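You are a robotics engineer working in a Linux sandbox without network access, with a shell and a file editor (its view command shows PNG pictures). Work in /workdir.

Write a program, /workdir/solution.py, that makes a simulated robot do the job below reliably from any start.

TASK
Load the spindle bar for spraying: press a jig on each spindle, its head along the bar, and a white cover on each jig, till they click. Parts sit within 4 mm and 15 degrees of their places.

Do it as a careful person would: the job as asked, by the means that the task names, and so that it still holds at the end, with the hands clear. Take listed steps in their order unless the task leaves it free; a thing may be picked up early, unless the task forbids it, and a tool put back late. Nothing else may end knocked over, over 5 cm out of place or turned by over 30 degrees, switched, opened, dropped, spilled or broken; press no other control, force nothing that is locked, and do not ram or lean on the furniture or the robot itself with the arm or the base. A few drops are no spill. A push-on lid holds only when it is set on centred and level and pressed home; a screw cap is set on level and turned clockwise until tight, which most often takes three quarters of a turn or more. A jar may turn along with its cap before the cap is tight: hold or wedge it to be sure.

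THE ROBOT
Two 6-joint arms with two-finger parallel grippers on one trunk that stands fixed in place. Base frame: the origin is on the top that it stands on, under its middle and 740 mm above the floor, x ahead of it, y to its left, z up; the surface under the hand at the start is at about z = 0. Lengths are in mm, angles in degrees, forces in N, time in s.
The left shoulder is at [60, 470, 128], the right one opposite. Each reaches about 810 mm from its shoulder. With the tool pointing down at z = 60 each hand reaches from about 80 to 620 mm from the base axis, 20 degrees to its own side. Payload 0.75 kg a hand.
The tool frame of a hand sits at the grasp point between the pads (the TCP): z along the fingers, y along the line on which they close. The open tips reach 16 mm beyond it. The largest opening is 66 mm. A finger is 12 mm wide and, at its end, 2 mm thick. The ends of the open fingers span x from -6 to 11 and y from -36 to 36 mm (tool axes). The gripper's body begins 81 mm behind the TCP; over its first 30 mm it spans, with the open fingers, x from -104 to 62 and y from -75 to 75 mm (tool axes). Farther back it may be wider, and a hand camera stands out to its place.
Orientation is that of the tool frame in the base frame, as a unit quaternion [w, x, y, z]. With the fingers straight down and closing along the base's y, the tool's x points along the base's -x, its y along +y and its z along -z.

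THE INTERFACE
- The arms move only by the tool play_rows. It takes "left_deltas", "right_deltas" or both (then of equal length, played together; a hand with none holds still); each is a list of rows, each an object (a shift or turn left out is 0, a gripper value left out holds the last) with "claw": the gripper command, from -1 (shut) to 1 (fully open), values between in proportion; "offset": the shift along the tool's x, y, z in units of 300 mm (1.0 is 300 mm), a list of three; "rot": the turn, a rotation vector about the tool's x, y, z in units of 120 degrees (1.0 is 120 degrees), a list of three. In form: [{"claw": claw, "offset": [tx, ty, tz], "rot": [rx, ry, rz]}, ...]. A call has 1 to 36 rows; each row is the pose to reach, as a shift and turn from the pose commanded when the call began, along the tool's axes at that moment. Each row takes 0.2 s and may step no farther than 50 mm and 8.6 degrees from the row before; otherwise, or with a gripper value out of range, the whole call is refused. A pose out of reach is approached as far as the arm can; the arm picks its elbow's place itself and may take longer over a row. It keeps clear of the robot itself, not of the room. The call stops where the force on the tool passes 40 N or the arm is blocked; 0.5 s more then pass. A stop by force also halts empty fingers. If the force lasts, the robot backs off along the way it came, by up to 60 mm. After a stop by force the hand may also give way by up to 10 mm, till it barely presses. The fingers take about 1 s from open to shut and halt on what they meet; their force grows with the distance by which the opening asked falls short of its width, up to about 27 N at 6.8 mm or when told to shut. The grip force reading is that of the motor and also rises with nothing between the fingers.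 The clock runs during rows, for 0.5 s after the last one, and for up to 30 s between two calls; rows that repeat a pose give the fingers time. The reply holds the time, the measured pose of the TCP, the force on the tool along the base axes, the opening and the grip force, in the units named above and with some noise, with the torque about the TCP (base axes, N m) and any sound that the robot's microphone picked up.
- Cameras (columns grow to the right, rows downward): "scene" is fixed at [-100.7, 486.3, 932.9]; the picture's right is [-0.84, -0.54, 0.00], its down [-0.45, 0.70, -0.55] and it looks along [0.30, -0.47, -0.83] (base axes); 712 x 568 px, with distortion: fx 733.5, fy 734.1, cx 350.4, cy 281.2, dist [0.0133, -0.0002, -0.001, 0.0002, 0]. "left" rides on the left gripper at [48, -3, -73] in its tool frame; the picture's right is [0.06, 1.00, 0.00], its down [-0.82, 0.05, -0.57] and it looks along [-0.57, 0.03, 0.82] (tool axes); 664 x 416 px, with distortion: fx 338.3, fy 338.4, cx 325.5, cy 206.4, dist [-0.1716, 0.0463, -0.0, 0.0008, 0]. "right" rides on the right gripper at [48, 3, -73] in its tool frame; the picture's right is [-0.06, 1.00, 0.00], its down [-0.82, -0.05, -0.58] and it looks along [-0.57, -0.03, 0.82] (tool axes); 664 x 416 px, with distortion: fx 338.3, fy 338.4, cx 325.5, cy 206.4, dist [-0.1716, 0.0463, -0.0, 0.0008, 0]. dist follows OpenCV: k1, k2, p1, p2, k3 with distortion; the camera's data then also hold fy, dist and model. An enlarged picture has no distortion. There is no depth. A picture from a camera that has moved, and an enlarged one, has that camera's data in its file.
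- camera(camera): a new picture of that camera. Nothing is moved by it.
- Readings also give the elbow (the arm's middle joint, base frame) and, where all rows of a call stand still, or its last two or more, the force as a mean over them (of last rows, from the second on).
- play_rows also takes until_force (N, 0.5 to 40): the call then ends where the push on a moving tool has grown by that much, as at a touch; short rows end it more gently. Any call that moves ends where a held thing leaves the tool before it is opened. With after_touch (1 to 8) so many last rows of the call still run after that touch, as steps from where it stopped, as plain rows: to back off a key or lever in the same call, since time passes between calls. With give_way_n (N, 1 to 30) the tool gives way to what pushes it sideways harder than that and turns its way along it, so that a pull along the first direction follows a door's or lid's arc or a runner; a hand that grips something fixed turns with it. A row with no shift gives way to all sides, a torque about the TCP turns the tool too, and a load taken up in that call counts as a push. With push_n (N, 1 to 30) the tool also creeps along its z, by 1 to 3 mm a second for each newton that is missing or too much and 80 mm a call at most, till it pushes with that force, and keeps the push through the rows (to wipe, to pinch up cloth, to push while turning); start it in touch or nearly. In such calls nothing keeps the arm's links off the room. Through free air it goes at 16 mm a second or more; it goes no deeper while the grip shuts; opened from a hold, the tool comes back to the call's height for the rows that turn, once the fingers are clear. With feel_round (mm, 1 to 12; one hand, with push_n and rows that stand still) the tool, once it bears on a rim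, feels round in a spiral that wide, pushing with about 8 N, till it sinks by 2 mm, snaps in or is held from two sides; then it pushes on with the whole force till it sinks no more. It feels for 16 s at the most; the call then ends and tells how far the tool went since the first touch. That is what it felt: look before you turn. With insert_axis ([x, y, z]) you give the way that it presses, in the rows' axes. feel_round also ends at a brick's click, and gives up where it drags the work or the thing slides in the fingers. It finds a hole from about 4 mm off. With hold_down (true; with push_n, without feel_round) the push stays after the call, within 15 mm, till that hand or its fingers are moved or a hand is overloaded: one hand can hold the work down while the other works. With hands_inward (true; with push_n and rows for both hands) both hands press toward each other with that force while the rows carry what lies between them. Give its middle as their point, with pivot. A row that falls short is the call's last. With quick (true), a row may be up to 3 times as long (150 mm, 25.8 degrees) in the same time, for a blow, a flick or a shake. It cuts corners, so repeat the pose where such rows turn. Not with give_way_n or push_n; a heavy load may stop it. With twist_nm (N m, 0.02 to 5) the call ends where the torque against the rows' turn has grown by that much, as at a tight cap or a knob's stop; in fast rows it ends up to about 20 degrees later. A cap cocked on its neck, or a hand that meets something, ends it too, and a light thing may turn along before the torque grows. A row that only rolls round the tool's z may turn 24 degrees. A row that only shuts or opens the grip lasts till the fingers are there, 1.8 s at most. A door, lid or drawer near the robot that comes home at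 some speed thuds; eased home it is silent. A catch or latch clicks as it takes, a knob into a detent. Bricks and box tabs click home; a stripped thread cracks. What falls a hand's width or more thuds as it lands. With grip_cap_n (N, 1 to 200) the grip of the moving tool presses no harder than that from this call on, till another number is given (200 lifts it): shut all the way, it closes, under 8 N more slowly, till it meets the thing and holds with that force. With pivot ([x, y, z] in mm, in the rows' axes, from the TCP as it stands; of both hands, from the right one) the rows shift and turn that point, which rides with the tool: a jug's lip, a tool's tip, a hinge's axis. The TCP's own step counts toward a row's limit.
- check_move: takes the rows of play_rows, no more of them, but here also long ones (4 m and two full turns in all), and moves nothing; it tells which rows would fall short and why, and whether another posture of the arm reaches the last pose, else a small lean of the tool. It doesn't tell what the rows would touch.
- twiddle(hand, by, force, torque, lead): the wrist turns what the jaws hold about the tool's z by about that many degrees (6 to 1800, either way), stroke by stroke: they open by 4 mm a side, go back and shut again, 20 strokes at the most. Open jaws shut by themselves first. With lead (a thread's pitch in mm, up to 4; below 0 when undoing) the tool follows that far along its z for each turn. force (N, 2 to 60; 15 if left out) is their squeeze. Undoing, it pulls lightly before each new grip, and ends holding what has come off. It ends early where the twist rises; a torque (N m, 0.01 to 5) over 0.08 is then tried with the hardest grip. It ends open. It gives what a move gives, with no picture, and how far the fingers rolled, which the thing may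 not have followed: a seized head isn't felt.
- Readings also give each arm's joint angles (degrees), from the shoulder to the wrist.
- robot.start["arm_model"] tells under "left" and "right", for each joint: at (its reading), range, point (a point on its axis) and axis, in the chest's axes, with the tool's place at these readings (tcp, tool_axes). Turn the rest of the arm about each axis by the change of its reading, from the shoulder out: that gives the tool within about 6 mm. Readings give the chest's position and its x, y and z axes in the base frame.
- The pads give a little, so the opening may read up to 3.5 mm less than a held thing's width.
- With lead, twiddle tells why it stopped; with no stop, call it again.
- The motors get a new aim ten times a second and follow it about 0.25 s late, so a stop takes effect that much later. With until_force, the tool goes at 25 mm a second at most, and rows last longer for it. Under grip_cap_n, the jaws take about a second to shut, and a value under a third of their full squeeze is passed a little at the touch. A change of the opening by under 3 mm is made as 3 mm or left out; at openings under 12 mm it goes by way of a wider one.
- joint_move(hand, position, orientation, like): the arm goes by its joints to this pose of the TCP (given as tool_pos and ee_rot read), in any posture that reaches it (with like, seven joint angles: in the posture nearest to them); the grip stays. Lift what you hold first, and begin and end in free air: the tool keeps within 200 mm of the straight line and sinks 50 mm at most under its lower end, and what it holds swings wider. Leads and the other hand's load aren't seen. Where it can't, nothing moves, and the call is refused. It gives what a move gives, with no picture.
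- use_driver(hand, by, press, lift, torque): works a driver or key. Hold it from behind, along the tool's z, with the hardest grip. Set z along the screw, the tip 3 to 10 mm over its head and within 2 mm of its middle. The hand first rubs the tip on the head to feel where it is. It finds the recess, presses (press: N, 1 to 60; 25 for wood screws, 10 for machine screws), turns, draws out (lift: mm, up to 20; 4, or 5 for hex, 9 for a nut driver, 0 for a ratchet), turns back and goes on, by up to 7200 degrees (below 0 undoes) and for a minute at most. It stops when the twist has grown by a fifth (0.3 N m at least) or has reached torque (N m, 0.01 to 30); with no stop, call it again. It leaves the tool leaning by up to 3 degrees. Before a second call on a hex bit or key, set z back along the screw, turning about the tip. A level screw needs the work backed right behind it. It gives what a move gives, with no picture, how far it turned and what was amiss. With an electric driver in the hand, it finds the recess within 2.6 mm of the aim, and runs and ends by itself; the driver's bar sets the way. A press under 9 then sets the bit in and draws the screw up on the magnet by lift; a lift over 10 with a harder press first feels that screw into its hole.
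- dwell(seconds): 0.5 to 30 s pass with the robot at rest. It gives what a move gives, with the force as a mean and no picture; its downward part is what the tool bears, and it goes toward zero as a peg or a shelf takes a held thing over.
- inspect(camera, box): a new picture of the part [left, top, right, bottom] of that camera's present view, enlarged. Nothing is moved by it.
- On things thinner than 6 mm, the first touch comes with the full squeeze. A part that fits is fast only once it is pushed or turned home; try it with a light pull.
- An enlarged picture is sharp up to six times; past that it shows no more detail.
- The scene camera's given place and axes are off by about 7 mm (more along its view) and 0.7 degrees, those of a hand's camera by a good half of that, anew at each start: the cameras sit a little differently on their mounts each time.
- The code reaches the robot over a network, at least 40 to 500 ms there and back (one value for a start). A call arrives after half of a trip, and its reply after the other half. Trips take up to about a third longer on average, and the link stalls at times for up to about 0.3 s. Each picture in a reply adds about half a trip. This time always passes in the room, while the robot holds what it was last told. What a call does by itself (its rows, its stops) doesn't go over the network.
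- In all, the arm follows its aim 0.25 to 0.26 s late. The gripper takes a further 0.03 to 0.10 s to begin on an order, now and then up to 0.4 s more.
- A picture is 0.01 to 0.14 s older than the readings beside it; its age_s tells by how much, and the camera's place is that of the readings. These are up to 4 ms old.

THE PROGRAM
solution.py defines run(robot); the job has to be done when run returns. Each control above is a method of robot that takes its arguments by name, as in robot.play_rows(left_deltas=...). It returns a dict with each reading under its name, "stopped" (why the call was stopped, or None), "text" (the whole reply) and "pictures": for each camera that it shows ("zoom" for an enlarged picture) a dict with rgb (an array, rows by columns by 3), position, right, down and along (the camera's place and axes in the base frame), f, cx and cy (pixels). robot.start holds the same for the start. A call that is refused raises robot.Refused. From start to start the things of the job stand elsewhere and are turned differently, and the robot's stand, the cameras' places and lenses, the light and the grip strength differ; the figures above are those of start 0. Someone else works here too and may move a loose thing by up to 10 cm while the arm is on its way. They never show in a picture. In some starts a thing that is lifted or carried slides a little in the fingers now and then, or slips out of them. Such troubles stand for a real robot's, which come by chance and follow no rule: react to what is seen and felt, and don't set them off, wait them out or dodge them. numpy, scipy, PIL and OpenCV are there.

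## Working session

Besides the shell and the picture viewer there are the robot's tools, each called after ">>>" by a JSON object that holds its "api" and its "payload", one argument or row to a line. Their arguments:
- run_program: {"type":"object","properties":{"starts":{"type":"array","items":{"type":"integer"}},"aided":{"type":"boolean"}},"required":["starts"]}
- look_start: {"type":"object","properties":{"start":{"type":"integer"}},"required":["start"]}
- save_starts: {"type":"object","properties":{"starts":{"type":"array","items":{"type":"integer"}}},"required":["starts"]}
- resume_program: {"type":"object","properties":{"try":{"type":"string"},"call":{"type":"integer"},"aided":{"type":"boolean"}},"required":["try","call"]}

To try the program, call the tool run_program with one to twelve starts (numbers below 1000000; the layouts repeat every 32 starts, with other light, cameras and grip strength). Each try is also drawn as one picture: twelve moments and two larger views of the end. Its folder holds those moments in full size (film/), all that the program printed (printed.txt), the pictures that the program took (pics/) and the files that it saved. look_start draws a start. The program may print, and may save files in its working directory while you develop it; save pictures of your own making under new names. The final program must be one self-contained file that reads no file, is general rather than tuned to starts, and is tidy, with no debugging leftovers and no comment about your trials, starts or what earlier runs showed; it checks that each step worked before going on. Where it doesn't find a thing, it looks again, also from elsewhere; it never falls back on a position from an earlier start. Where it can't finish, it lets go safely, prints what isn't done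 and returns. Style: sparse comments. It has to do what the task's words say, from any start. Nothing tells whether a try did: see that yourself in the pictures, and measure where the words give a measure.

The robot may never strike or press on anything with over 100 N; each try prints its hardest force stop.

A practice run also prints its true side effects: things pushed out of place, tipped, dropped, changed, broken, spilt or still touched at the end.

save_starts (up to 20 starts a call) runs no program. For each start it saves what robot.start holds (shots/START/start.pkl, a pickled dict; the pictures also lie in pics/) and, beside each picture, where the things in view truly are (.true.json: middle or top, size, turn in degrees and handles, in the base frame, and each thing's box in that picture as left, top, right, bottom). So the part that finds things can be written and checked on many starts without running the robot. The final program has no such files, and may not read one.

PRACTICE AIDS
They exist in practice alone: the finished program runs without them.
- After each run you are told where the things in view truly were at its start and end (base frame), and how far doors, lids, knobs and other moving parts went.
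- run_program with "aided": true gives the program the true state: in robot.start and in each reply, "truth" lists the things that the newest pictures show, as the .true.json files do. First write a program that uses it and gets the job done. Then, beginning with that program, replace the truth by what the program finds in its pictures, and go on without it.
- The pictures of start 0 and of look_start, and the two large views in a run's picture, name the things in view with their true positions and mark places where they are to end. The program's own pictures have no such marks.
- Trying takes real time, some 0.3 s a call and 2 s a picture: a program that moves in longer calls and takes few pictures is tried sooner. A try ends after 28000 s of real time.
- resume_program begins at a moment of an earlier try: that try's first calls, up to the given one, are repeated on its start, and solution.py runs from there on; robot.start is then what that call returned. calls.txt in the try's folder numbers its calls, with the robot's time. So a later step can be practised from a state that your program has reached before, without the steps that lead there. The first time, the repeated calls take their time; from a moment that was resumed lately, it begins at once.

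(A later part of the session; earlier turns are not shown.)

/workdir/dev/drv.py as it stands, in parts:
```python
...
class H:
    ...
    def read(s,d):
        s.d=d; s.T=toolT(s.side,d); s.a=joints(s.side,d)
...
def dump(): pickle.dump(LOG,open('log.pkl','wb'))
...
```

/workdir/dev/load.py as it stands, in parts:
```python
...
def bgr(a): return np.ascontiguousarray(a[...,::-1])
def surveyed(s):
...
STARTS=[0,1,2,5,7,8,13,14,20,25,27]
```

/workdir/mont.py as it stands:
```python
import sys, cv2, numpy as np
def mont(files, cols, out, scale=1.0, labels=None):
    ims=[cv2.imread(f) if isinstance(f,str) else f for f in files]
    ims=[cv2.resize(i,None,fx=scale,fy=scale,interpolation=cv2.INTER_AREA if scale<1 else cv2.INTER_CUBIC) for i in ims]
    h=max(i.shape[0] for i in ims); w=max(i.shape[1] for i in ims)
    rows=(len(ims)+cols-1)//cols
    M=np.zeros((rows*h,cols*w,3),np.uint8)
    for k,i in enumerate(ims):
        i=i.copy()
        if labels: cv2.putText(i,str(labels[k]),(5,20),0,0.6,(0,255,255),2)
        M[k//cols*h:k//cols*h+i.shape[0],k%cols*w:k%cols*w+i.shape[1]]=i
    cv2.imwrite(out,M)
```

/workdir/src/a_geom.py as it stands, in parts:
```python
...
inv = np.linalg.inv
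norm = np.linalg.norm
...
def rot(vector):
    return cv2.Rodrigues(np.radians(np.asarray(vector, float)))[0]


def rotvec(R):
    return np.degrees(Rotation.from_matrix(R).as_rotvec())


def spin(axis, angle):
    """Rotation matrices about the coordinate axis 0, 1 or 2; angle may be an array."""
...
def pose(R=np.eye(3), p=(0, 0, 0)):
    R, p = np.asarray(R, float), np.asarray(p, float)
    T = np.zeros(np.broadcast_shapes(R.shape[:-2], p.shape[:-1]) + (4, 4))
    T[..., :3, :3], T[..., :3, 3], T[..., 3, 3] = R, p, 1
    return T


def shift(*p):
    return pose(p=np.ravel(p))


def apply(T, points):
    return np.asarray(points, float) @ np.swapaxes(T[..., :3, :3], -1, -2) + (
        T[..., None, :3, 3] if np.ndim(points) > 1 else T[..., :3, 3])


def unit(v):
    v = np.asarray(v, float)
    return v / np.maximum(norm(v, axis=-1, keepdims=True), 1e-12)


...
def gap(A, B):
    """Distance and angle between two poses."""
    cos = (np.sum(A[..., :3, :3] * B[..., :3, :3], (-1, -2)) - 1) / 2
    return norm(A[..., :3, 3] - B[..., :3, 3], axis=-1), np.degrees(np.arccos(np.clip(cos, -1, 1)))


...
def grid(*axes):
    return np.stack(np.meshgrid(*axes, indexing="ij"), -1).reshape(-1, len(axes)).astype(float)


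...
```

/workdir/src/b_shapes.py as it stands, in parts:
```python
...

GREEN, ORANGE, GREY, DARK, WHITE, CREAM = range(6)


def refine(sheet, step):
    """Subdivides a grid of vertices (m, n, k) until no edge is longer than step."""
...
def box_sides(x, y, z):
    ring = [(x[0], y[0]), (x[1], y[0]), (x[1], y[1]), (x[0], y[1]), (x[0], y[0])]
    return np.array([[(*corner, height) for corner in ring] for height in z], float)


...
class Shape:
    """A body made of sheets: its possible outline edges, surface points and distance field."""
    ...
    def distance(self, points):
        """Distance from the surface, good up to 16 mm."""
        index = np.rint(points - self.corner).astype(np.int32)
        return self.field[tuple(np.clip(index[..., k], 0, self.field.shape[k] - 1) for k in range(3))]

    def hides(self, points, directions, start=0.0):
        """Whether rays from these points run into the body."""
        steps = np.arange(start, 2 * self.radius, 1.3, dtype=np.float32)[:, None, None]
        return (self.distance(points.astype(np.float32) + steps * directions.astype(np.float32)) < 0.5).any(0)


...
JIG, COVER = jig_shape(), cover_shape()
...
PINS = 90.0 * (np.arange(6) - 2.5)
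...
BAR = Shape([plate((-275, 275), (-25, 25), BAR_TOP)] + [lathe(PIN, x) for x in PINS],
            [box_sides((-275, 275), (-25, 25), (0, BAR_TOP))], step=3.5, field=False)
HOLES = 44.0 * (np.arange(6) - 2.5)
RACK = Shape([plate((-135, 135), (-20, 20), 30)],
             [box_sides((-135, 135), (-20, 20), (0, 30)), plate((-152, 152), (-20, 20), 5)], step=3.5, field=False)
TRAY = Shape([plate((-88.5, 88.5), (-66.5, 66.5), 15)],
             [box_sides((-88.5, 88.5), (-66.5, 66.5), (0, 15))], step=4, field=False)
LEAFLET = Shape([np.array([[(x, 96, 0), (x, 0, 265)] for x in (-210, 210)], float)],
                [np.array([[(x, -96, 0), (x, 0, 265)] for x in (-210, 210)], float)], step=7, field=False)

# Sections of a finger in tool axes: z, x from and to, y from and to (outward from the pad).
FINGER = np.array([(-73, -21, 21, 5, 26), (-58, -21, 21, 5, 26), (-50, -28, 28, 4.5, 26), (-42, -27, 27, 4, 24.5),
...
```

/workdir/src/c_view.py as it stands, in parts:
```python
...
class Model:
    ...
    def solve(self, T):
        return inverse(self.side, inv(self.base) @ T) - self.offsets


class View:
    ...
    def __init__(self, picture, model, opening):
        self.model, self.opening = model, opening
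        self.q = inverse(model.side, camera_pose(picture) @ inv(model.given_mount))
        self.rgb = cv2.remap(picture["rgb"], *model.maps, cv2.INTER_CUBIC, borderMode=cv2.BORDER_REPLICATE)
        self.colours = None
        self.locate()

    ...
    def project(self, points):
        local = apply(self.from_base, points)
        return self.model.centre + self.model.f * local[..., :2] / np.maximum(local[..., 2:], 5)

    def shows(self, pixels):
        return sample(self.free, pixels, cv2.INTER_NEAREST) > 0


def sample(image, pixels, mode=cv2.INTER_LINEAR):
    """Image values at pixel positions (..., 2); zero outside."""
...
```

View /workdir/v/a.png

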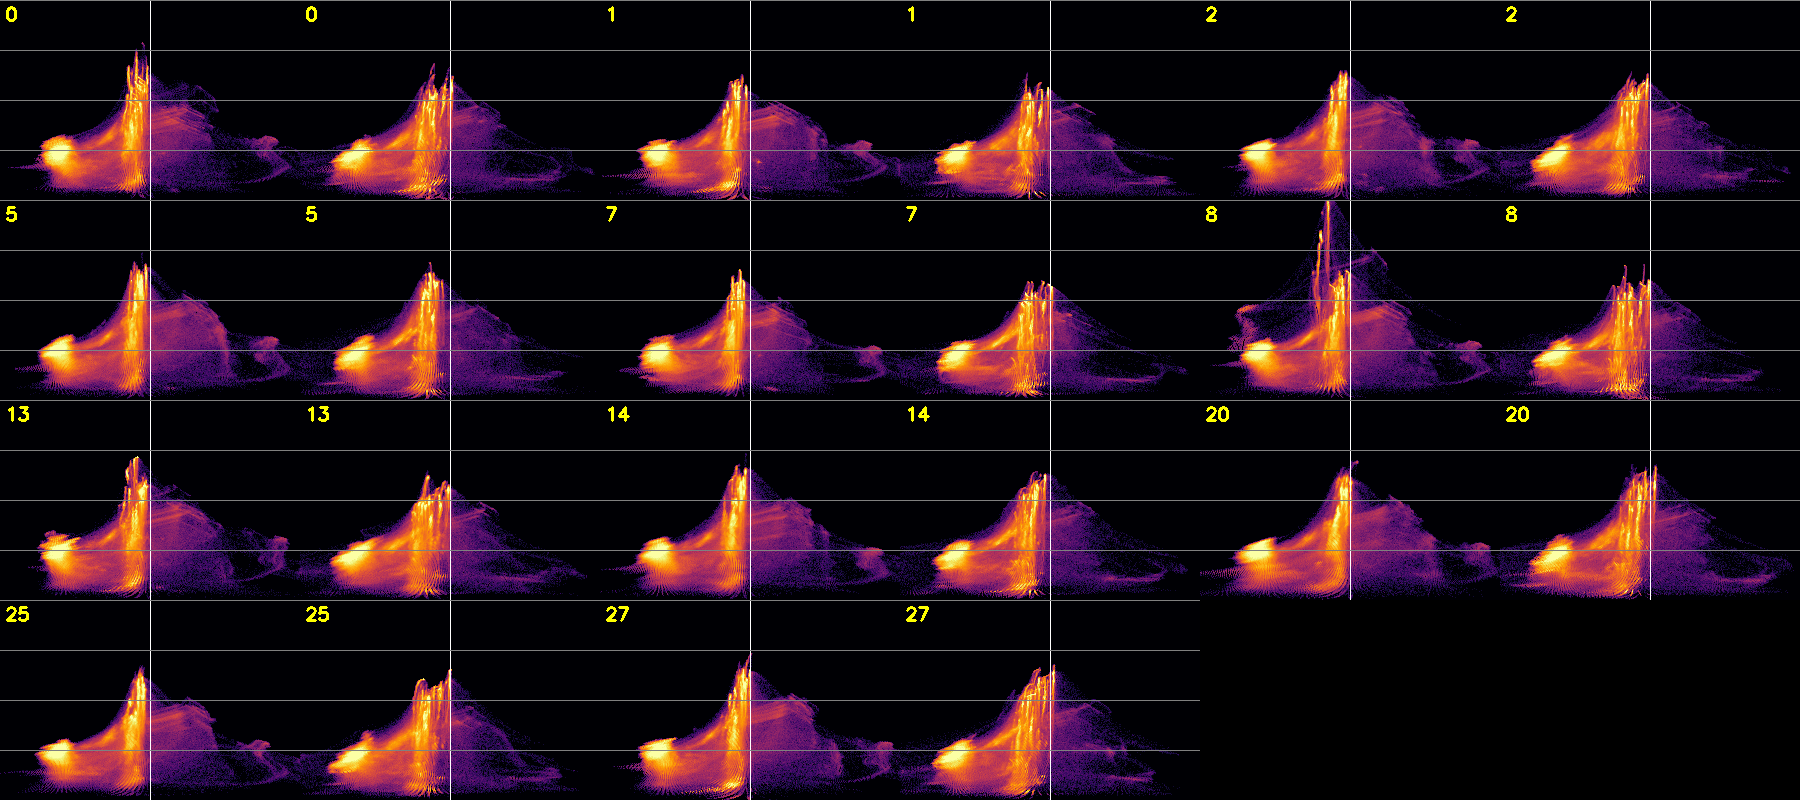

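```bash
cd /workdir && python - <<'EOF'
import re
s=open('src/b_shapes.py').read()
s=s.replace("GREEN, ORANGE, GREY, DARK, WHITE, CREAM = range(6)\n\n\n","")
s=s.replace("shapes\n\ndef","shapes\n\ndef")
open('src/b_shapes.py','w').write(s)
s=open('src/c_view.py').read()
s=s.replace("        self.colours = None\n","")
open('src/c_view.py','w').write(s)
EOF
cat > src/d_fit.py <<'EOF'


# ---------------------------------------------------------------- finding things

GREEN, ORANGE, GREY, DARK, WHITE, PALE = range(6)


def ramp(value, zero, one):
    return np.clip((value - zero) / (one - zero), 0, 1)


def colour_classes(view):
    """How much each pixel belongs to each colour; the table's green is the reference."""
    rgb = cv2.GaussianBlur(view.rgb.astype(np.float32), (0, 0), 0.7)
    red, green, blue = np.moveaxis(rgb, 2, 0)
    chroma = (red - green) / (red + green + 16)
    table = (chroma < -0.24) & (green > blue) & (view.free > 0)
    level, tint = (float(np.median(a[table])) for a in (green, chroma)) if table.sum() > 3000 else (120, -0.31)
    light = rgb.mean(2) / level
    greens, oranges = ramp(chroma, -0.11, -0.2), ramp(chroma, 0.03, 0.13)
    neutral = 1 - greens - oranges
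    darks, whites = neutral * ramp(light, 0.8, 0.55), neutral * ramp(light, 1.2, 1.5)
    pale = ramp(chroma, tint + 0.02, tint + 0.08) * ramp(chroma, -0.06, -0.13) * ramp(light, 0.7, 0.85)
    return np.dstack([greens, oranges, neutral - darks - whites, darks, whites, pale])


class Volume:
    """For each cell of a box, the mean colour classes that the views see through it."""

    def __init__(self, views, low, high, cell=3.0):
        self.low, self.cell = np.array(low, float), cell
        nx, ny, nz = self.size = np.ceil((np.array(high) - self.low) / cell).astype(int) + 1
        total = np.zeros((2, nz, nx, ny, 4), np.float32)
        for view in views:
            free = view.free.astype(np.float32)[..., None]
            layers = np.split(np.dstack([colour_classes(view) * free, free, free]), 2, axis=2)
            K = np.array([[view.model.f, 0, view.model.centre[0]], [0, view.model.f, view.model.centre[1]], [0, 0, 1]])
            P = K @ (view.from_base @ shift(self.low))[:3] * [cell, cell, cell, 1]
            depth = P[2, 0] * np.arange(nx)[:, None] + P[2, 1] * np.arange(ny) + P[2, 3]
            for k in range(nz):
                H = np.c_[P[:, 1], P[:, 0], P[:, 3] + k * P[:, 2]]
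                ahead = depth + k * P[2, 2]
                weight = ((ahead > 40) / (ahead ** 2 + 250 ** 2) * 250 ** 2).astype(np.float32)[..., None]
                for half, layer in zip(total, layers):
                    half[k] += weight * cv2.warpPerspective(layer, H, (ny, nx), flags=cv2.INTER_LINEAR | cv2.WARP_INVERSE_MAP)
        self.seen = np.moveaxis(total[1, ..., 3], 0, 2).copy()
        self.colours = [np.moveaxis(total[k // 4, ..., k % 4], 0, 2) / (self.seen + 0.1) for k in range(6)]
EOF
cat > t.py <<'EOF'
exec(open('dev/load.py').read())
ims=[]
for s in [0,2,8,25]:
    models,views,truth=surveyed(s)
    t=time.time(); V=Volume(views,(0,-500,0),(600,560,105)); print(time.time()-t)
    C=V.colours
    for k in (2,5,9):
        im=sum(C[c][:,:,k,None]*np.array(col) for c,col in enumerate([(0,70,0),(0,90,255),(255,60,60),(200,0,200),(255,255,255),(0,150,0)]))
        ims.append(np.uint8(np.clip(im,0,255))[::-1,::-1].copy())
mont(ims,3,'v/a.png',1.7)
EOF
python t.py
```

```text
8.301110744476318
8.381592988967896
7.924250364303589
8.30571985244751
```

View /workdir/v/a.png

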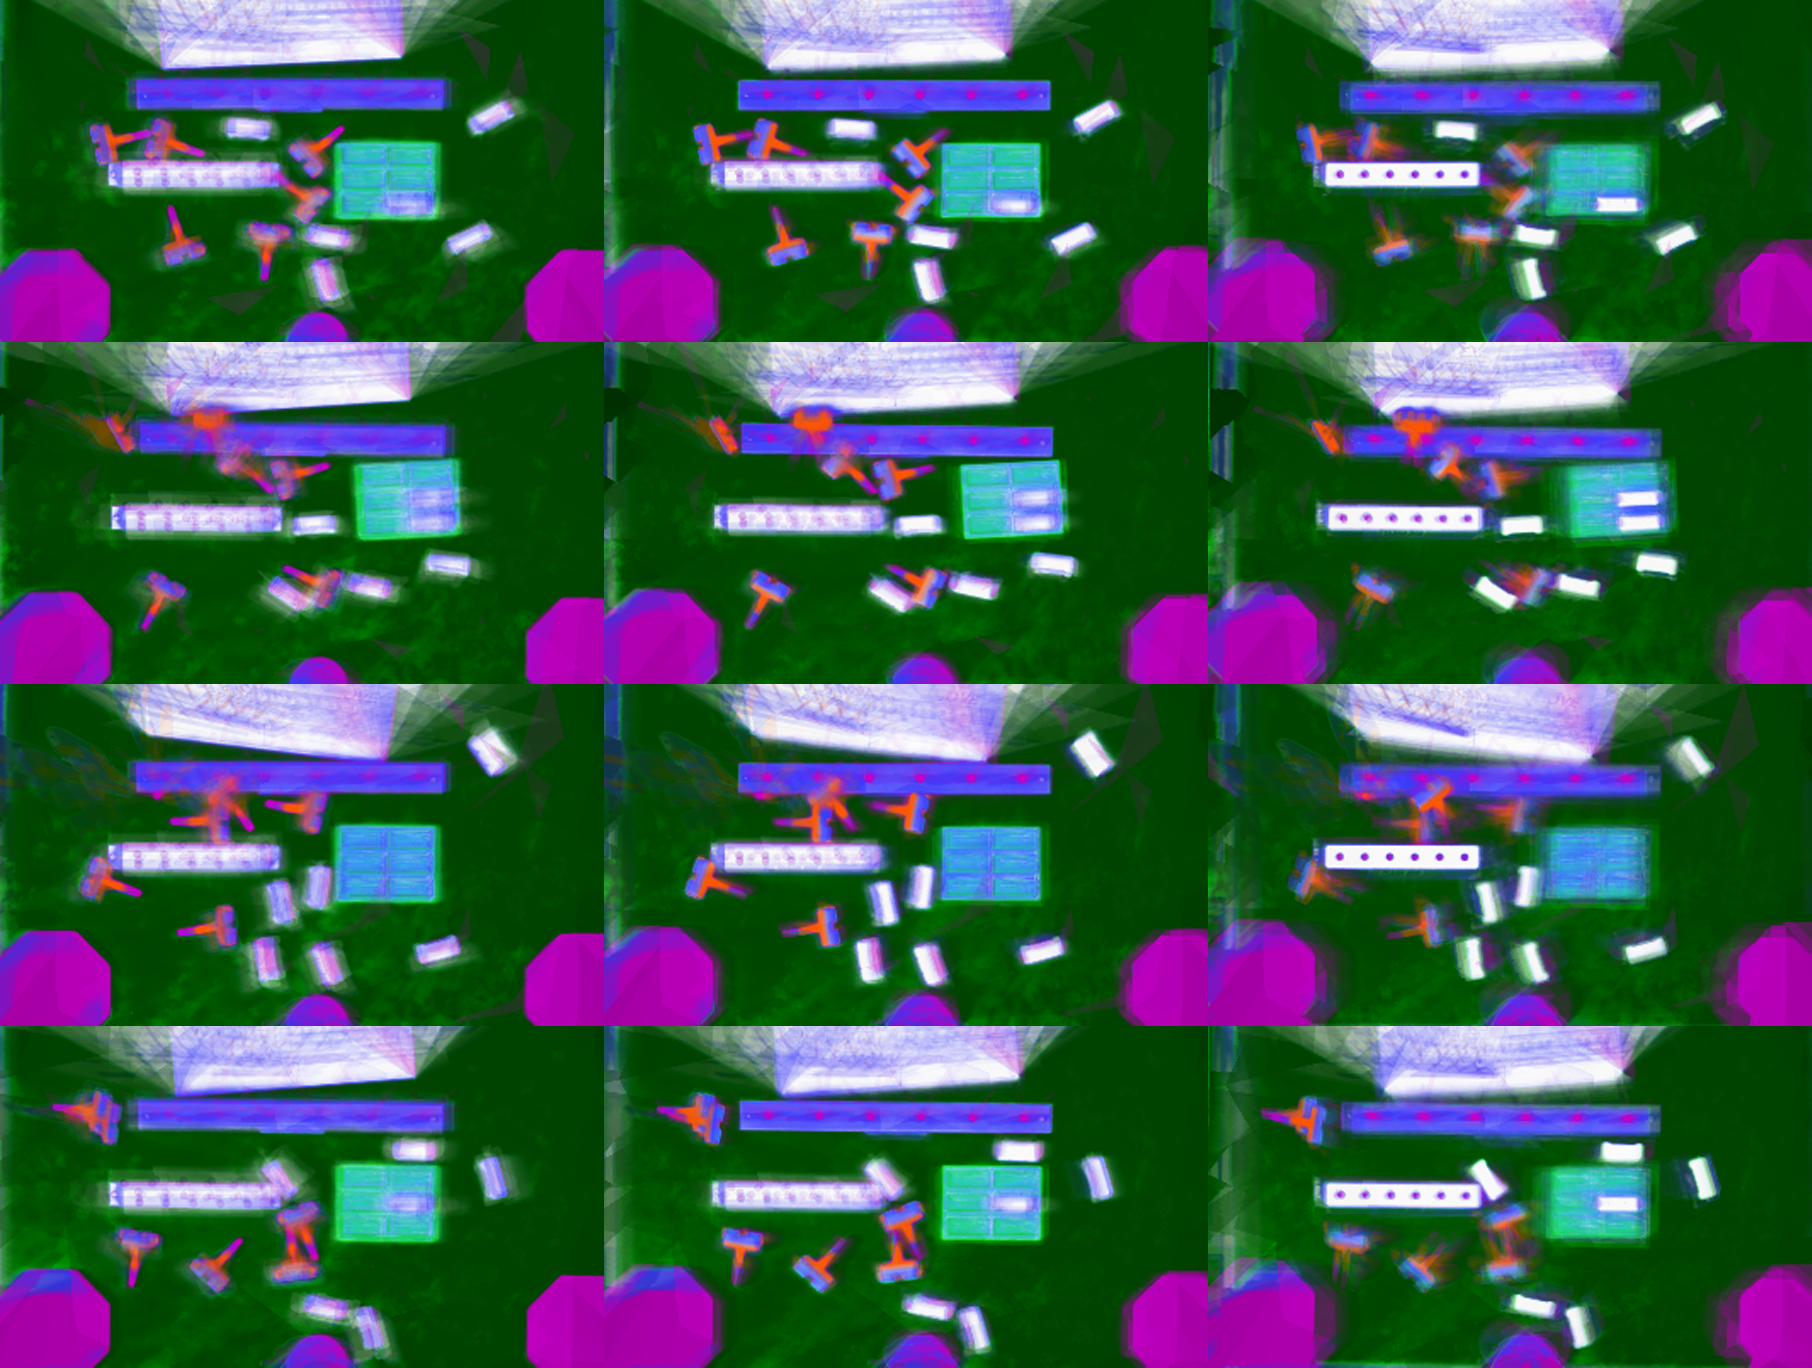

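```bash
cd /workdir && sed -i 's/steps = np.arange(start, 2 \* self.radius, 1.3, dtype=np.float32)/steps = np.arange(0, 1.4 * self.radius, 1.1, dtype=np.float32)/; s/def hides(self, points, directions, start=0.0)/def hides(self, points, directions)/' src/b_shapes.py && cat >> src/d_fit.py <<'EOF'

    def centres(self, index):
        return self.low + self.cell * index

    def erase(self, colour, near):
        """Takes a colour out of the cells for which near(points) holds."""
        index = np.argwhere(self.colours[colour] > 0.15)
        self.colours[colour][tuple(index[near(self.centres(index))].T)] = 0

    def search(self, template, seeds, rotations, count):
        """The best distinct poses of a template, a list of (points, weights by colour)."""
        pad = int(max(norm(points, axis=1).max() for points, _ in template) / self.cell) + 2
        score = np.zeros((len(seeds), len(rotations)), np.float32)
        low, high = seeds.min(0) - pad, seeds.max(0) + pad + 1
        crop = tuple(slice(max(a, 0), b) for a, b in zip(low, high))
        margins = np.c_[np.maximum(-low, 0), np.maximum(high - self.size, 0)]
        strides = np.array([(high - low)[1] * (high - low)[2], (high - low)[2], 1])
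        origins = ((seeds - low) @ strides).astype(np.int32)
        for points, weights in template:
            field = np.pad(sum(w * self.colours[colour][crop] for colour, w in weights.items()), margins, "edge").ravel()
            for point in points:
                score += field[origins[:, None] + (np.rint(rotations @ point / self.cell) @ strides).astype(np.int32)] / len(points)
        best = np.argsort(-score.ravel())[:4000]
        seed, rotation = np.unravel_index(best, score.shape)
        poses, found = pose(rotations[rotation], self.centres(seeds[seed])), []
        while len(poses) and len(found) < count:
            found.append(poses[0])
            moved, turned = gap(poses, poses[0])
            poses = poses[moved / 14 + turned / 40 > 1]
        return found


def outline(shape, T, view, limit=220):
    """Points of a shape's outline that a view shows, with the outward directions there."""
    ray = shape.edge_at - apply(inv(T), view.eye)
    normal = np.cross(ray, shape.edge_along)
    a, b = (np.einsum("ij,ij->i", normal, side) for side in (shape.side_a, shape.side_b))
    pick = np.flatnonzero(a * b > 0)
    pick = pick[view.shows(view.project(apply(T, shape.edge_at[pick])))]
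    length = np.cumsum(norm(normal[pick], axis=1) / norm(ray[pick], axis=1))
    if len(pick):
        pick = pick[np.unique(length // max(2.0, length[-1] / limit), return_index=True)[1]]
    at, ray, normal = shape.edge_at[pick], unit(ray[pick]), -np.sign(a[pick, None]) * unit(normal[pick])
    outer = np.ones(len(at), bool)
    if shape.field is not None:
        keep = ~shape.hides(at + 1.5 * normal, -ray)
        at, ray, normal = at[keep], ray[keep], normal[keep]
        outer = ~shape.hides(at + 1.5 * normal, ray)
    return apply(T, at), normal @ T[:3, :3].T, np.cross(ray, normal) @ T[:3, :3].T, outer


def edge_profiles(shape, T, view, reach):
    """Colour profiles across a shape's outline in a view."""
    at, normal, along, outer = outline(shape, T, view)
    pixels = view.project(at)
    tangent = unit(view.project(at + along) - pixels)
    across = tangent[:, ::-1] * [1, -1]
    scale = np.sum((view.project(at + normal) - pixels) * across, 1)
    across, scale = across * np.sign(scale)[:, None], np.abs(scale) + 1e-6
    step = np.maximum(0.7, reach * scale / 9)
    line = pixels[:, None] + (step[:, None] * np.arange(-11, 12))[..., None] * across[:, None]
    profile = sum(sample(view.rgb, line + k * tangent[:, None]).astype(np.float32) for k in (-1, 0, 1)) / 3
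    return at, normal, outer, scale, step, profile, view.shows(line)


def edge_candidates(profile, shown, solid):
    """Where along each profile there are edges, and how sure each one is."""
    rise = norm(profile[:, 2:] - profile[:, :-2], axis=2) / (profile[:, 1:-1].mean(2) + 60)
    before, here, after = rise[:, :-2], rise[:, 1:-1], rise[:, 2:]
    place = np.arange(-9, 10) + 0.5 * (after - before) / np.maximum(2 * here - before - after, 1e-6)
    sure = here ** 2 / (here ** 2 + 0.1 ** 2) * (here >= before) * (here > after) * shown[:, :-4] * shown[:, 4:]
    if solid:
        red, green = profile[:, :-4, 0], profile[:, :-4, 1]
        sure = sure * ramp((red - green) / (red + green + 16), -0.26, -0.17)
    return place, sure


LOOSE, UPRIGHT = (20, 20, 20, 15, 15, 15), (0.3, 0.3, 5, 10, 10, 1.5)


def fit(shape, T, views, spread=LOOSE, reaches=(7, 4, 2.5), solid=True):
    """Moves a shape until its outline lies on the pictures' edges. Returns the pose and the share that does.

    spread tells how far the first guess may be off: turns about, and shifts along, the shape's own axes.
    """
    middle, start = shift(shape.centre), T
    stiffness = np.diag(np.array(spread, float) ** -2)
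    for reach in reaches:
        at, normal, outer, scale, step, profile, shown = (
            np.concatenate(column) for column in zip(*(edge_profiles(shape, T, view, reach) for view in views)))
        if outer.sum() < 15:
            return T, 0.0
        place, sure = edge_candidates(profile, shown, solid)
        place = place * (step / scale)[:, None]
        arm, normal = apply(inv(T @ middle), at), normal @ T[:3, :3]
        J = np.c_[np.radians(np.cross(arm, normal)), normal]
        so_far = inv(start @ middle) @ T @ middle
        so_far = np.r_[rotvec(so_far[:3, :3]), so_far[:3, 3]]
        noise = (0.7 / scale) ** 2 + 0.5 ** 2
        x, rows = np.zeros(6), np.arange(len(at))
        for width in reach * np.array([0.55, 0.45, 0.35, 0.28, 0.2, 0.15]):
            miss = place - (J @ x)[:, None]
            likely = sure * np.exp(-0.5 * miss ** 2 / (noise + width ** 2)[:, None])
            best = likely.argmax(1)
            weight = likely[rows, best] * np.where(outer, 0.25, 0.1) / (noise + 0.3 * width ** 2)
            x += np.linalg.solve(J.T @ (J * weight[:, None]) + stiffness,
                                 J.T @ (weight * miss[rows, best]) - stiffness @ (so_far + x))
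        T = T @ middle @ pose(rot(x[:3]), x[3:]) @ inv(middle)
    agree = (sure * np.exp(-0.5 * (place - (J @ x)[:, None]) ** 2 / (1.5 * noise)[:, None])).max(1)
    return T, float(np.average(agree, weights=np.where(outer, 1, 0.3) * np.minimum(scale, 1.5)))


def best_views(shape, T, views, count=8):
    points = apply(T, shape.points[::len(shape.points) // 60])
    merit = [view.shows(view.project(points)).mean() ** 2 / np.median(norm(points - view.eye, axis=1)) for view in views]
    return [views[k] for k in np.argsort(merit)[::-1][:count] if merit[k] > 0.1 * max(merit)]
EOF
cat >> dev/load.py <<'EOF'
def overlay(shape,T,view,rad=None,size=300,others=(),plainim=False):
    c=view.project(apply(T,shape.centre)); d=norm(view.eye-apply(T,shape.centre)); r=(rad or shape.radius*1.1)*view.model.f/d; k=size/(2*r)
    M=np.array([[k,0,size/2-k*c[0]],[0,k,size/2-k*c[1]]])
    im=cv2.warpAffine(bgr(view.rgb),M,(size,size),flags=cv2.INTER_CUBIC)
    if plainim: return im
    for sh,TT in [(shape,T),*others]:
        at,n,al,outer=outline(sh,TT,view,600)
        for p,o in zip(view.project(at)@M[:,:2].T+M[:,2],outer): cv2.circle(im,(int(p[0]*16),int(p[1]*16)),10,(0,255,255) if o else (255,255,0),-1,cv2.LINE_AA,4)
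    return im
def volume(s,views):
    f=f'/tmp/vol{s}.pkl'
    if os.path.exists(f): return pickle.load(open(f,'rb'))
    V=Volume(views,(0,-500,0),(600,560,105)); pickle.dump(V,open(f,'wb')); return V
EOF
cat > t.py <<'EOF'
exec(open('dev/load.py').read())
def flat(x,y,z,n=9): return grid(np.linspace(-x,x,n),np.linspace(-y,y,3),[z])
def rim(x,y,z): return refine(box_sides((-x,x),(-y,y),(z,z)),max(x,y)/6)[0]
YAWS=spin(2,np.arange(0,360,2.))
def seeds(V,c,z,th=.5,n=3000):
    k=int(z/V.cell); a=ndimage.uniform_filter(V.colours[c][:,:,k],7); i=np.argwhere(a>th); return np.c_[i,np.zeros(len(i),int)]
for s in STARTS:
    models,views,truth=surveyed(s); V=volume(s,views); out=[]; ims=[]
    for name,shape,c,z,tpl in [('bar',BAR,GREY,16,[(flat(268,18,16,15),{GREY:1,PALE:-1}),(rim(283,33,16),{GREY:-1}),(grid(PINS,[0],[24,36]),{DARK:1})]),
        ('rack',RACK,WHITE,30,[(flat(128,14,30),{WHITE:1}),(rim(142,27,30),{WHITE:-1}),(grid(HOLES,[0],[30]),{DARK:.5})]),
        ('tray',TRAY,PALE,7,[(rim(82,60,7),{PALE:1}),(rim(95,73,7),{PALE:-1})])]:
        t=time.time(); sd=seeds(V,c,z); T=V.search(tpl,sd,YAWS[:90],1)[0]; t1=time.time()
        T2,sc=fit(shape,T,best_views(shape,T,views,12),UPRIGHT,solid=name!='tray')
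        print(s,name,len(sd),T[:3,3],T2[:3,3],rotvec(T2[:3,:3]),round(sc,2),'%.1f %.1f'%(t1-t,time.time()-t1))
        ims+=[overlay(shape,T2,v,size=600,rad=shape.radius*.8) for v in best_views(shape,T,views,2)]
    if s==0: mont(ims,3,'v/a.png')
    if s==2: break
EOF
python t.py
```

```text
0 bar 5544 [432.  52.   0.] [433.45  50.83  -0.22] [ 0.09 -0.16 89.93] 0.63 0.5 0.1
0 rack 7895 [291. 223.   0.] [293.73 220.95   0.07] [ 0.12 -0.02 89.82] 0.8 0.2 0.0
0 tray 2231 [ 282. -119.    0.] [ 282.67 -118.55   -2.66] [-0.96 -0.38 89.93] 0.54 0.0 0.0
1 bar 4893 [429.  46.   0.] [429.77  49.41  -0.93] [ 0.1  -0.08 90.18] 0.64 0.3 0.1
1 rack 7509 [288. 220.   0.] [289.24 219.22  -0.04] [ 0.2   0.16 90.2 ] 0.83 0.1 0.0
1 tray 1749 [ 279. -119.    0.] [ 281.   -120.33   -1.98] [-0.15  0.6  90.86] 0.49 0.0 0.0
2 bar 5046 [429.  43.   0.] [428.53  45.83   1.64] [ 0.17 -0.31 89.43] 0.63 0.4 0.1
2 rack 8289 [288. 217.   0.] [290.33 216.68   1.72] [ 0.32 -0.07 89.48] 0.85 0.2 0.0
2 tray 1715 [ 321. -137.    0.] [ 322.49 -145.29   -3.2 ] [-1.01 -1.06 93.01] 0.42 0.0 0.0
```

View /workdir/v/a.png

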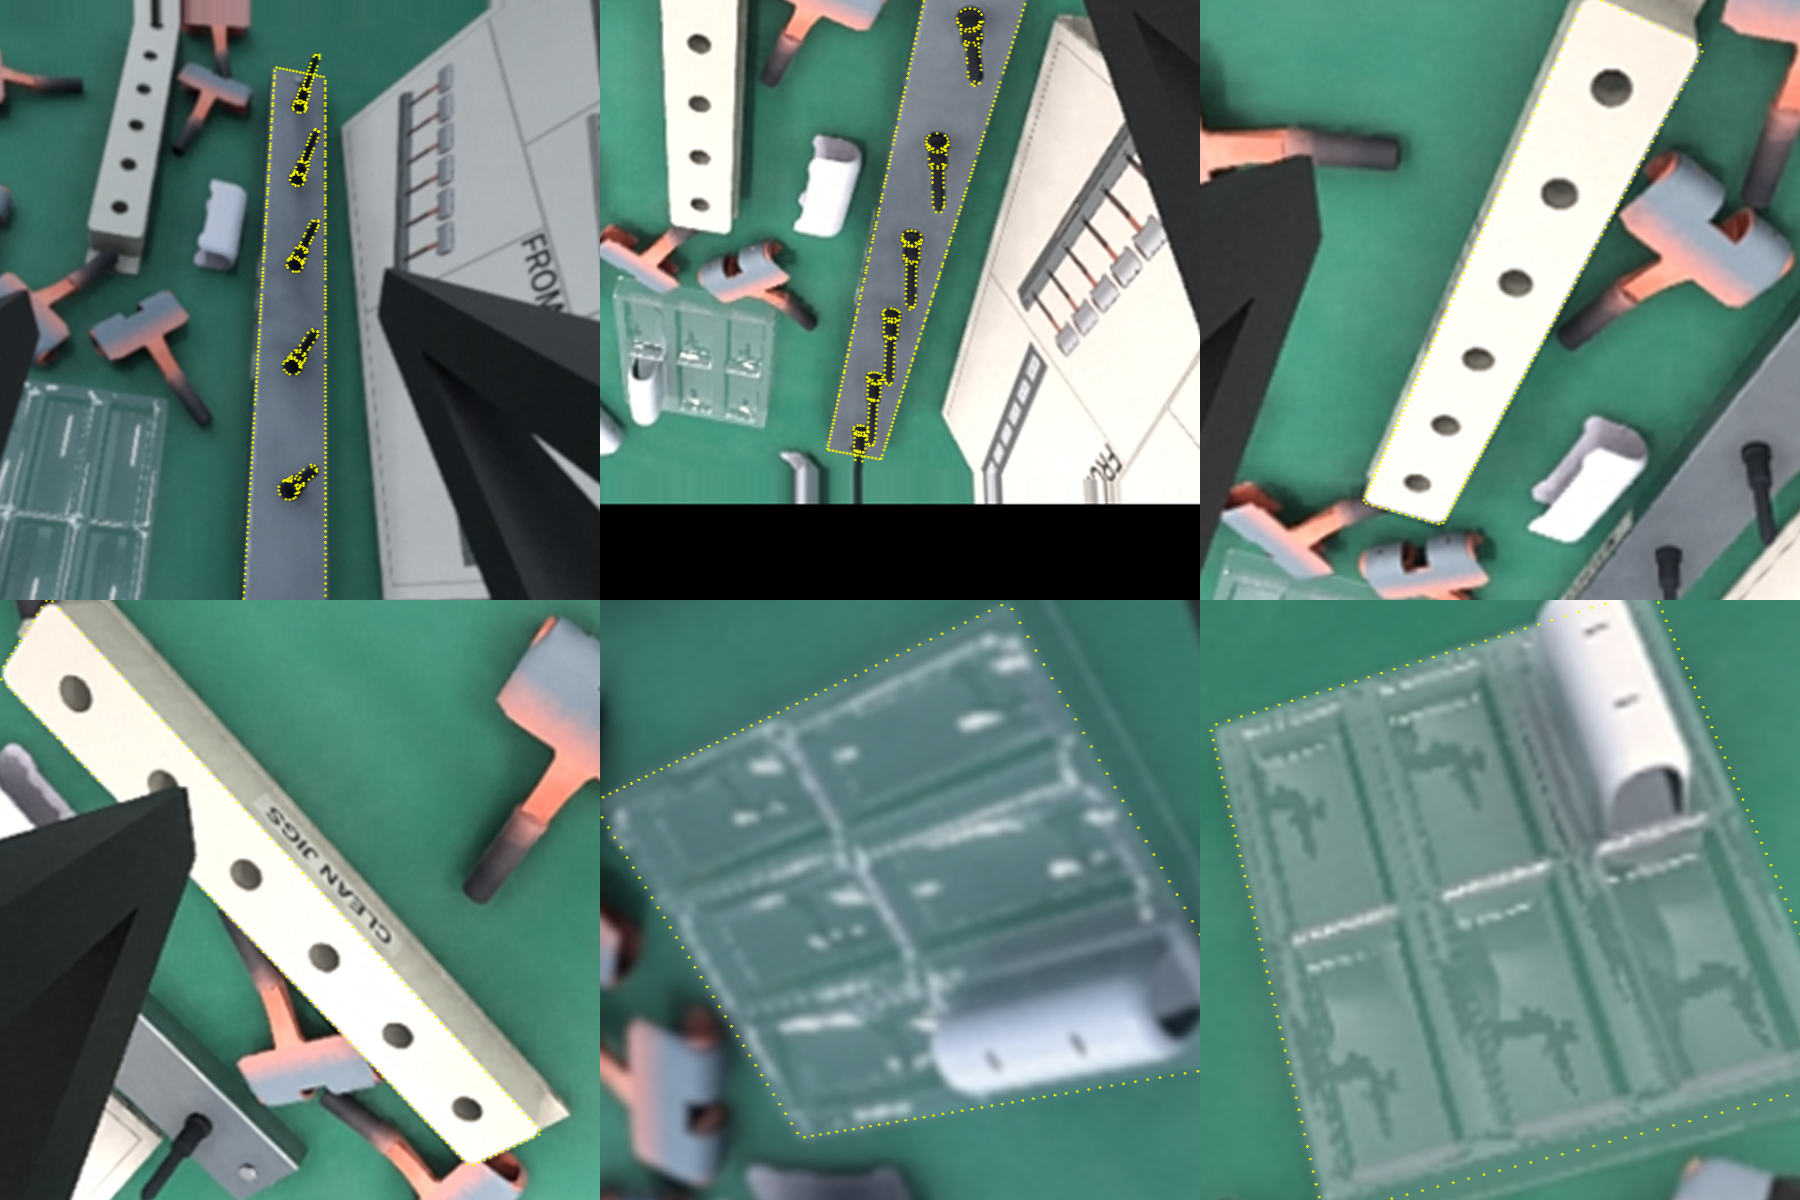

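```bash
cd /workdir && cat >> src/d_fit.py <<'EOF'


def rim(x, y, z):
    return refine(box_sides((-x, x), (-y, y), (z, z)), max(x, y) / 6)[0]


def all_rotations(directions=240, rolls=16):
    k = np.arange(directions) + 0.5
    tilts = spin(2, 137.508 * k) @ spin(1, np.degrees(np.arccos(1 - 2 * k / directions)))
    return (tilts[:, None] @ spin(2, np.arange(rolls) * 360 / rolls)).reshape(-1, 3, 3)


ROTATIONS, YAWS = all_rotations(), spin(2, np.arange(0, 360, 2))

BAR.template = [(grid(np.linspace(-268, 268, 15), [-18, 0, 18], [16]), {GREY: 1, PALE: -1}),
                (rim(283, 33, 16), {GREY: -1}), (grid(PINS, [0], [24, 36]), {DARK: 1})]
RACK.template = [(rim(128, 14, 30), {WHITE: 1}), (rim(142, 27, 30), {WHITE: -1}), (grid(HOLES, [0], [30]), {DARK: 0.5})]
TRAY.template = [(rim(82, 60, 7), {PALE: 1}), (rim(95, 73, 7), {PALE: -1})]
LEAFLET.template = [(grid(np.linspace(-203, 203, 15), [90], [3, 12]), {WHITE: 1}),
                    (grid(np.linspace(-203, 203, 15), [102], [0]), {WHITE: -1}),
                    (grid([-203, 203], [60, 75, 90], [3]), {WHITE: 0.5}), (grid([-218, 218], [75, 90], [0]), {WHITE: -0.5})]

# A part's template is centred on its anchor, a point that shows its colour from all sides.
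JIG.colour, JIG.anchor = ORANGE, np.array([0, 4.7, 55])
JIG.template = [(grid([0], [0], [3, 9, 15, 21, 27]), {DARK: 1, GREY: 0.4}),
                (np.array([(0, 0, 42), (0, 2.5, 48), (0, 4.7, 55), (0, 7, 62), (0, 9, 69)]), {ORANGE: 1}),
                (grid([-27, -14, 14, 27], [9], [72]), {ORANGE: 0.6, GREY: 0.2}),
                (grid([-28, -14, 14, 28], [-6, 7], [84, 95]), {ORANGE: 0.8, GREY: 0.8}),
                (np.vstack([grid([-13, 13], [3], [45, 58]), grid([-26, 26], [8], [60]), grid([-40, 40], [4], [75, 90])]), {ORANGE: -1})]
JIG.twins = pose(spin(2, [0, 180]))
COVER.colour, COVER.anchor = WHITE, np.zeros(3)
COVER.template = [(np.vstack([grid([-30, -15, 0, 15, 30], [-11, 11], [-9, 6]), grid([-30, -15, 0, 15, 30], [0], [13])]), {WHITE: 1, GREY: 0.5, GREEN: -1}),
                  (np.vstack([grid([-24, 0, 24], [-20, 20], [0]), grid([-24, 0, 24], [0], [-22, 22]), grid([-43, 43], [-6, 6], [0])]), {WHITE: -1})]
COVER.twins = pose(spin(0, [0, 90, 180, 270]))


def find_fixture(shape, volume, views, colour, height):
    layer = ndimage.uniform_filter(volume.colours[colour][:, :, int(height / volume.cell)], 7)
    seeds = np.argwhere(layer > 0.6 * layer.max())
    T = volume.search(shape.template, np.c_[seeds, np.zeros(len(seeds), int)], YAWS, 1)[0]
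    return fit(shape, T, best_views(shape, T, views, 12), UPRIGHT, solid=shape is not TRAY)


def best_fit(shape, guesses, views):
    """Fits a part from each guess, and the best one also in its look-alike poses."""
    near = best_views(shape, guesses[0], views)
    if not near:
        return guesses[0], 0.0
    T = max((fit(shape, guess, near) for guess in guesses), key=lambda found: found[1])[0]
    near = best_views(shape, T, views, 10) or near
    return max((fit(shape, T @ twin, near) for twin in shape.twins), key=lambda found: found[1])


def find_parts(shape, volume, views, wanted):
    """Poses and scores of loose parts, found one colour blob after the other."""
    found = []
    template = [(points - shape.anchor, weights) for points, weights in shape.template]
    for _ in range(3 * wanted + 3):
        blobs = ndimage.uniform_filter(volume.colours[shape.colour], 3)
        peak = np.array(np.unravel_index(blobs.argmax(), blobs.shape))
        if blobs.max() < 0.3 or len(found) == wanted:
            break
        seeds = np.argwhere(blobs > 0.5 * blobs.max())
        seeds = seeds[norm(seeds - peak, axis=1) < 45 / volume.cell]
        seeds = seeds[np.argsort(-blobs[tuple(seeds.T)])[:1200:2]]
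        guesses = [T @ shift(-shape.anchor) for T in volume.search(template, seeds, ROTATIONS, 10)]
        T, score = best_fit(shape, guesses, views)
        good = score > 0.4 and all(overlap(shape, T, other) < 0.3 for other, _ in found)
        print(volume.centres(peak), blobs.max(), apply(T, shape.centre), score, good)
        if good:
            found.append((T, score))
            volume.erase(shape.colour, lambda points: shape.distance(apply(inv(T), points)) < 8)
        else:
            volume.erase(shape.colour, lambda points: norm(points - volume.centres(peak), axis=1) < 25)
    return found


def overlap(shape, A, B):
    return np.mean(shape.distance(apply(inv(A) @ B, shape.points)) < 2.5)
EOF
cat > t.py <<'EOF'
exec(open('dev/load.py').read())
import builtins
res={}
for s in STARTS:
    models,views,truth=surveyed(s); V=volume(s,views); ims=[]; t=time.time()
    F={n:find_fixture(sh,V,views,c,z) for n,sh,c,z in [('bar',BAR,GREY,16),('rack',RACK,WHITE,30),('tray',TRAY,PALE,7),('leaf',LEAFLET,WHITE,3)]}
    print('==',s,*[(n,T[:3,3].round().tolist(),round(rotvec(T[:3,:3])[2]),round(sc,2)) for n,(T,sc) in F.items()],'%.1f'%(time.time()-t))
    res[s]=F
pickle.dump(res,open('/tmp/fix.pkl','wb'))
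EOF
python t.py
```

```text
== 0 ('bar', [433.0, 51.0, -0.0], -90, 0.63) ('rack', [294.0, 221.0, 0.0], 90, 0.8) ('tray', [283.0, -119.0, -3.0], 90, 0.54) ('leaf', [585.0, 70.0, 3.0], 93, 0.49) 1.9
== 1 ('bar', [430.0, 49.0, -1.0], 90, 0.64) ('rack', [289.0, 219.0, -0.0], 90, 0.83) ('tray', [280.0, -122.0, -3.0], -89, 0.51) ('leaf', [595.0, -10.0, 2.0], 88, 0.5) 1.8
== 2 ('bar', [429.0, 46.0, 2.0], -91, 0.62) ('rack', [290.0, 217.0, 2.0], 89, 0.85) ('tray', [322.0, -145.0, -3.0], 93, 0.42) ('leaf', [583.0, 64.0, 0.0], 93, 0.38) 1.5
== 5 ('bar', [382.0, 0.0, 5.0], -90, 0.66) ('rack', [242.0, 169.0, 4.0], 90, 0.8) ('tray', [231.0, -169.0, 1.0], 90, 0.57) ('leaf', [548.0, -48.0, 4.0], 84, 0.44) 2.1
== 7 ('bar', [435.0, 1.0, 3.0], -90, 0.61) ('rack', [295.0, 171.0, 2.0], 90, 0.68) ('tray', [286.0, -170.0, 0.0], 90, 0.46) ('leaf', [574.0, -61.0, 1.0], 90, 0.26) 2.7
== 8 ('bar', [436.0, 50.0, -2.0], 90, 0.59) ('rack', [296.0, 221.0, -1.0], 90, 0.78) ('tray', [284.0, -124.0, -6.0], 90, 0.45) ('leaf', [586.0, 116.0, 1.0], 83, 0.43) 2.0
== 13 ('bar', [438.0, 54.0, 6.0], 90, 0.66) ('rack', [297.0, 223.0, 4.0], -90, 0.87) ('tray', [302.0, -114.0, 1.0], -89, 0.52) ('leaf', [602.0, 71.0, 3.0], 94, 0.4) 1.6
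== 14 ('bar', [387.0, 0.0, 0.0], -90, 0.67) ('rack', [247.0, 170.0, -0.0], 90, 0.77) ('tray', [236.0, -171.0, -3.0], 90, 0.54) ('leaf', [560.0, 69.0, 2.0], 88, 0.55) 1.9
== 20 ('bar', [438.0, 7.0, -0.0], -90, 0.67) ('rack', [297.0, 176.0, -1.0], -90, 0.76) ('tray', [288.0, -165.0, -1.0], 90, 0.54) ('leaf', [584.0, 71.0, 2.0], 89, 0.53) 1.7
== 25 ('bar', [441.0, 48.0, 2.0], 89, 0.63) ('rack', [303.0, 219.0, 1.0], -91, 0.73) ('tray', [290.0, -102.0, -2.0], 90, 0.32) ('leaf', [590.0, 37.0, 3.0], 94, 0.45) 1.7
== 27 ('bar', [435.0, 43.0, 2.0], 89, 0.64) ('rack', [297.0, 215.0, 0.0], -91, 0.81) ('tray', [284.0, -123.0, -1.0], 89, 0.59) ('leaf', [579.0, 40.0, 3.0], 84, 0.48) 1.6
```

```bash
cd /workdir && python - <<'EOF'
s=open('src/b_shapes.py').read()
a=s.index("LEAFLET = Shape"); b=s.index("# Sections of a finger")
s=s[:a]+'''# The leaflet is a tent; its origin is the middle of its front foot, and it faces +y.
LEAFLET = Shape([np.array([[(x, 0, 0), (x, -96, 265)] for x in (-210, 210)], float)],
                [np.array([[(x, -193, 0), (x, -96, 265)] for x in (-210, 210)], float)], step=7, field=False)

'''+s[b:]
open('src/b_shapes.py','w').write(s)
s=open('src/d_fit.py').read()
a=s.index("LEAFLET.template"); b=s.index("# A part's template")
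s=s[:a]+'''LEAFLET.template = [(grid(np.linspace(-203, 203, 15), [-7, -30], [3]), {WHITE: 1, GREEN: -0.5}),
                    (grid(np.linspace(-203, 203, 15), [6], [0]), {WHITE: -1, GREEN: 0.5}),
                    (grid([-204, 204], [-6, -12], [0]), {GREEN: -0.5}), (grid([-217, 217], [-4, -10], [0]), {GREEN: 0.5})]

'''+s[b:]
a=s.index("def find_fixture"); b=s.index("def best_fit")
s=s[:a]+'''def find_fixture(shape, volume, colour, height, rises=(0,)):
    """The pose of a thing that stands on the table and shows this colour above its origin."""
    floor = int(round(-volume.low[2] / volume.cell))
    layer = ndimage.uniform_filter(volume.colours[colour][:, :, floor + int(height / volume.cell)], 5)
    cells = np.argwhere(layer > 0.35 * layer.max())
    seeds = np.vstack([np.c_[cells, np.full(len(cells), floor + rise)] for rise in rises])
    return volume.search(shape.template, seeds, YAWS if shape is LEAFLET else YAWS[:90], 1)[0]


'''+s[b:]
s=s.replace("LOOSE, UPRIGHT = (20, 20, 20, 15, 15, 15), (0.3, 0.3, 5, 10, 10, 1.5)","LOOSE, UPRIGHT = (20, 20, 20, 15, 15, 15), (0.3, 0.3, 5, 10, 10, 3)")
open('src/d_fit.py','w').write(s)
EOF
sed -i 's/V=Volume(views,(0,-500,0),(600,560,105))/V=Volume(views,(0,-500,-9),(600,560,105))/' dev/load.py; rm /tmp/vol*.pkl
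cat > t.py <<'EOF'
exec(open('dev/load.py').read())
res={}
for s in STARTS:
    models,views,truth=surveyed(s); V=volume(s,views); ims=[]; t=time.time(); F={}
    for n,sh,c,z in [('bar',BAR,GREY,16),('rack',RACK,WHITE,30),('tray',TRAY,PALE,7),('leaf',LEAFLET,WHITE,3)]:
        T=find_fixture(sh,V,c,z,(-1,0,1) if n=='bar' else (0,))
        F[n]=fit(sh,T,best_views(sh,T,views,12),UPRIGHT) if n!='tray' else (T,0)
        if n=='bar': dz=F[n][0][2,3]
    print('==',s,*[(n,(apply(T,[0,-96,0]) if n=='leaf' else T[:3,3]).round().tolist(),round(rotvec(T[:3,:3])[2]),round(sc,2)) for n,(T,sc) in F.items()],'%.1f'%(time.time()-t),[(o['centre'][:2],o['yaw']) for o in truth if o['name'][:4] in('leaf','supp')])
    res[s]=F
pickle.dump(res,open('/tmp/fix.pkl','wb'))
EOF
python t.py
```

```text
== 0 ('bar', [433.0, 51.0, -0.0], 90, 0.63) ('rack', [294.0, 221.0, 0.0], 90, 0.8) ('tray', [282.0, -119.0, 0.0], 90, 0) ('leaf', [585.0, 75.0, 3.0], 93, 0.5) 3.2 [([587.0, 70.0], -87.0), ([285.0, -120.0], -90.0)]
== 1 ('bar', [430.0, 49.0, -1.0], 90, 0.64) ('rack', [289.0, 219.0, -0.0], 90, 0.83) ('tray', [279.0, -119.0, 0.0], 90, 0) ('leaf', [595.0, -3.0, 2.0], 88, 0.49) 2.6 [([285.0, -120.0], -90.0), ([599.0, -10.0], -92.0)]
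== 2 ('bar', [429.0, 46.0, 2.0], 89, 0.62) ('rack', [290.0, 217.0, 2.0], 89, 0.85) ('tray', [321.0, -152.0, 0.0], 94, 0) ('leaf', [581.0, 56.0, 4.0], 94, 0.47) 2.5 [([588.0, 62.0], -86.0), ([332.0, -153.0], -86.0)]
== 5 ('bar', [382.0, 0.0, 5.0], 90, 0.65) ('rack', [242.0, 169.0, 4.0], 90, 0.8) ('tray', [231.0, -167.0, 0.0], 90, 0) ('leaf', [547.0, -48.0, 4.0], 84, 0.44) 2.9 [([235.0, -170.0], -90.0), ([549.0, -49.0], -96.0)]
== 7 ('bar', [435.0, 1.0, 3.0], 90, 0.61) ('rack', [295.0, 171.0, 2.0], 90, 0.68) ('tray', [285.0, -170.0, 0.0], 90, 0) ('leaf', [573.0, -56.0, 1.0], 89, 0.28) 3.7 [([285.0, -170.0], -90.0), ([563.0, -56.0], -90.0)]
== 8 ('bar', [436.0, 50.0, -2.0], 90, 0.59) ('rack', [296.0, 221.0, -1.0], 90, 0.78) ('tray', [282.0, -122.0, 0.0], 90, 0) ('leaf', [582.0, 86.0, 0.0], 83, 0.48) 3.2 [([582.0, 85.0], -97.0), ([285.0, -120.0], -90.0)]
== 13 ('bar', [438.0, 54.0, 6.0], 90, 0.67) ('rack', [297.0, 223.0, 4.0], 90, 0.87) ('tray', [300.0, -113.0, 0.0], 90, 0) ('leaf', [602.0, 61.0, 4.0], 94, 0.48) 3.1 [([598.0, 50.0], -86.0), ([298.0, -119.0], -89.0)]
== 14 ('bar', [387.0, 0.0, 0.0], 90, 0.68) ('rack', [247.0, 170.0, -0.0], 90, 0.77) ('tray', [237.0, -170.0, 0.0], 90, 0) ('leaf', [560.0, 69.0, 2.0], 88, 0.55) 2.6 [([235.0, -170.0], -90.0), ([559.0, 69.0], -92.0)]
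== 20 ('bar', [438.0, 7.0, -1.0], 90, 0.67) ('rack', [297.0, 176.0, -1.0], 90, 0.76) ('tray', [288.0, -164.0, 0.0], 90, 0) ('leaf', [584.0, 72.0, 2.0], 89, 0.53) 2.6 [([285.0, -170.0], -90.0), ([582.0, 63.0], -91.0)]
== 25 ('bar', [441.0, 48.0, 2.0], 89, 0.63) ('rack', [303.0, 219.0, 1.0], 89, 0.73) ('tray', [288.0, -116.0, 0.0], 90, 0) ('leaf', [589.0, 47.0, 4.0], 94, 0.49) 2.3 [([584.0, 52.0], -85.0), ([285.0, -120.0], -90.0)]
== 27 ('bar', [435.0, 43.0, 2.0], 89, 0.64) ('rack', [297.0, 215.0, 0.0], 89, 0.81) ('tray', [282.0, -125.0, 0.0], 90, 0) ('leaf', [581.0, 56.0, 3.0], 84, 0.51) 2.1 [([581.0, 59.0], -95.0), ([285.0, -120.0], -90.0)]
```

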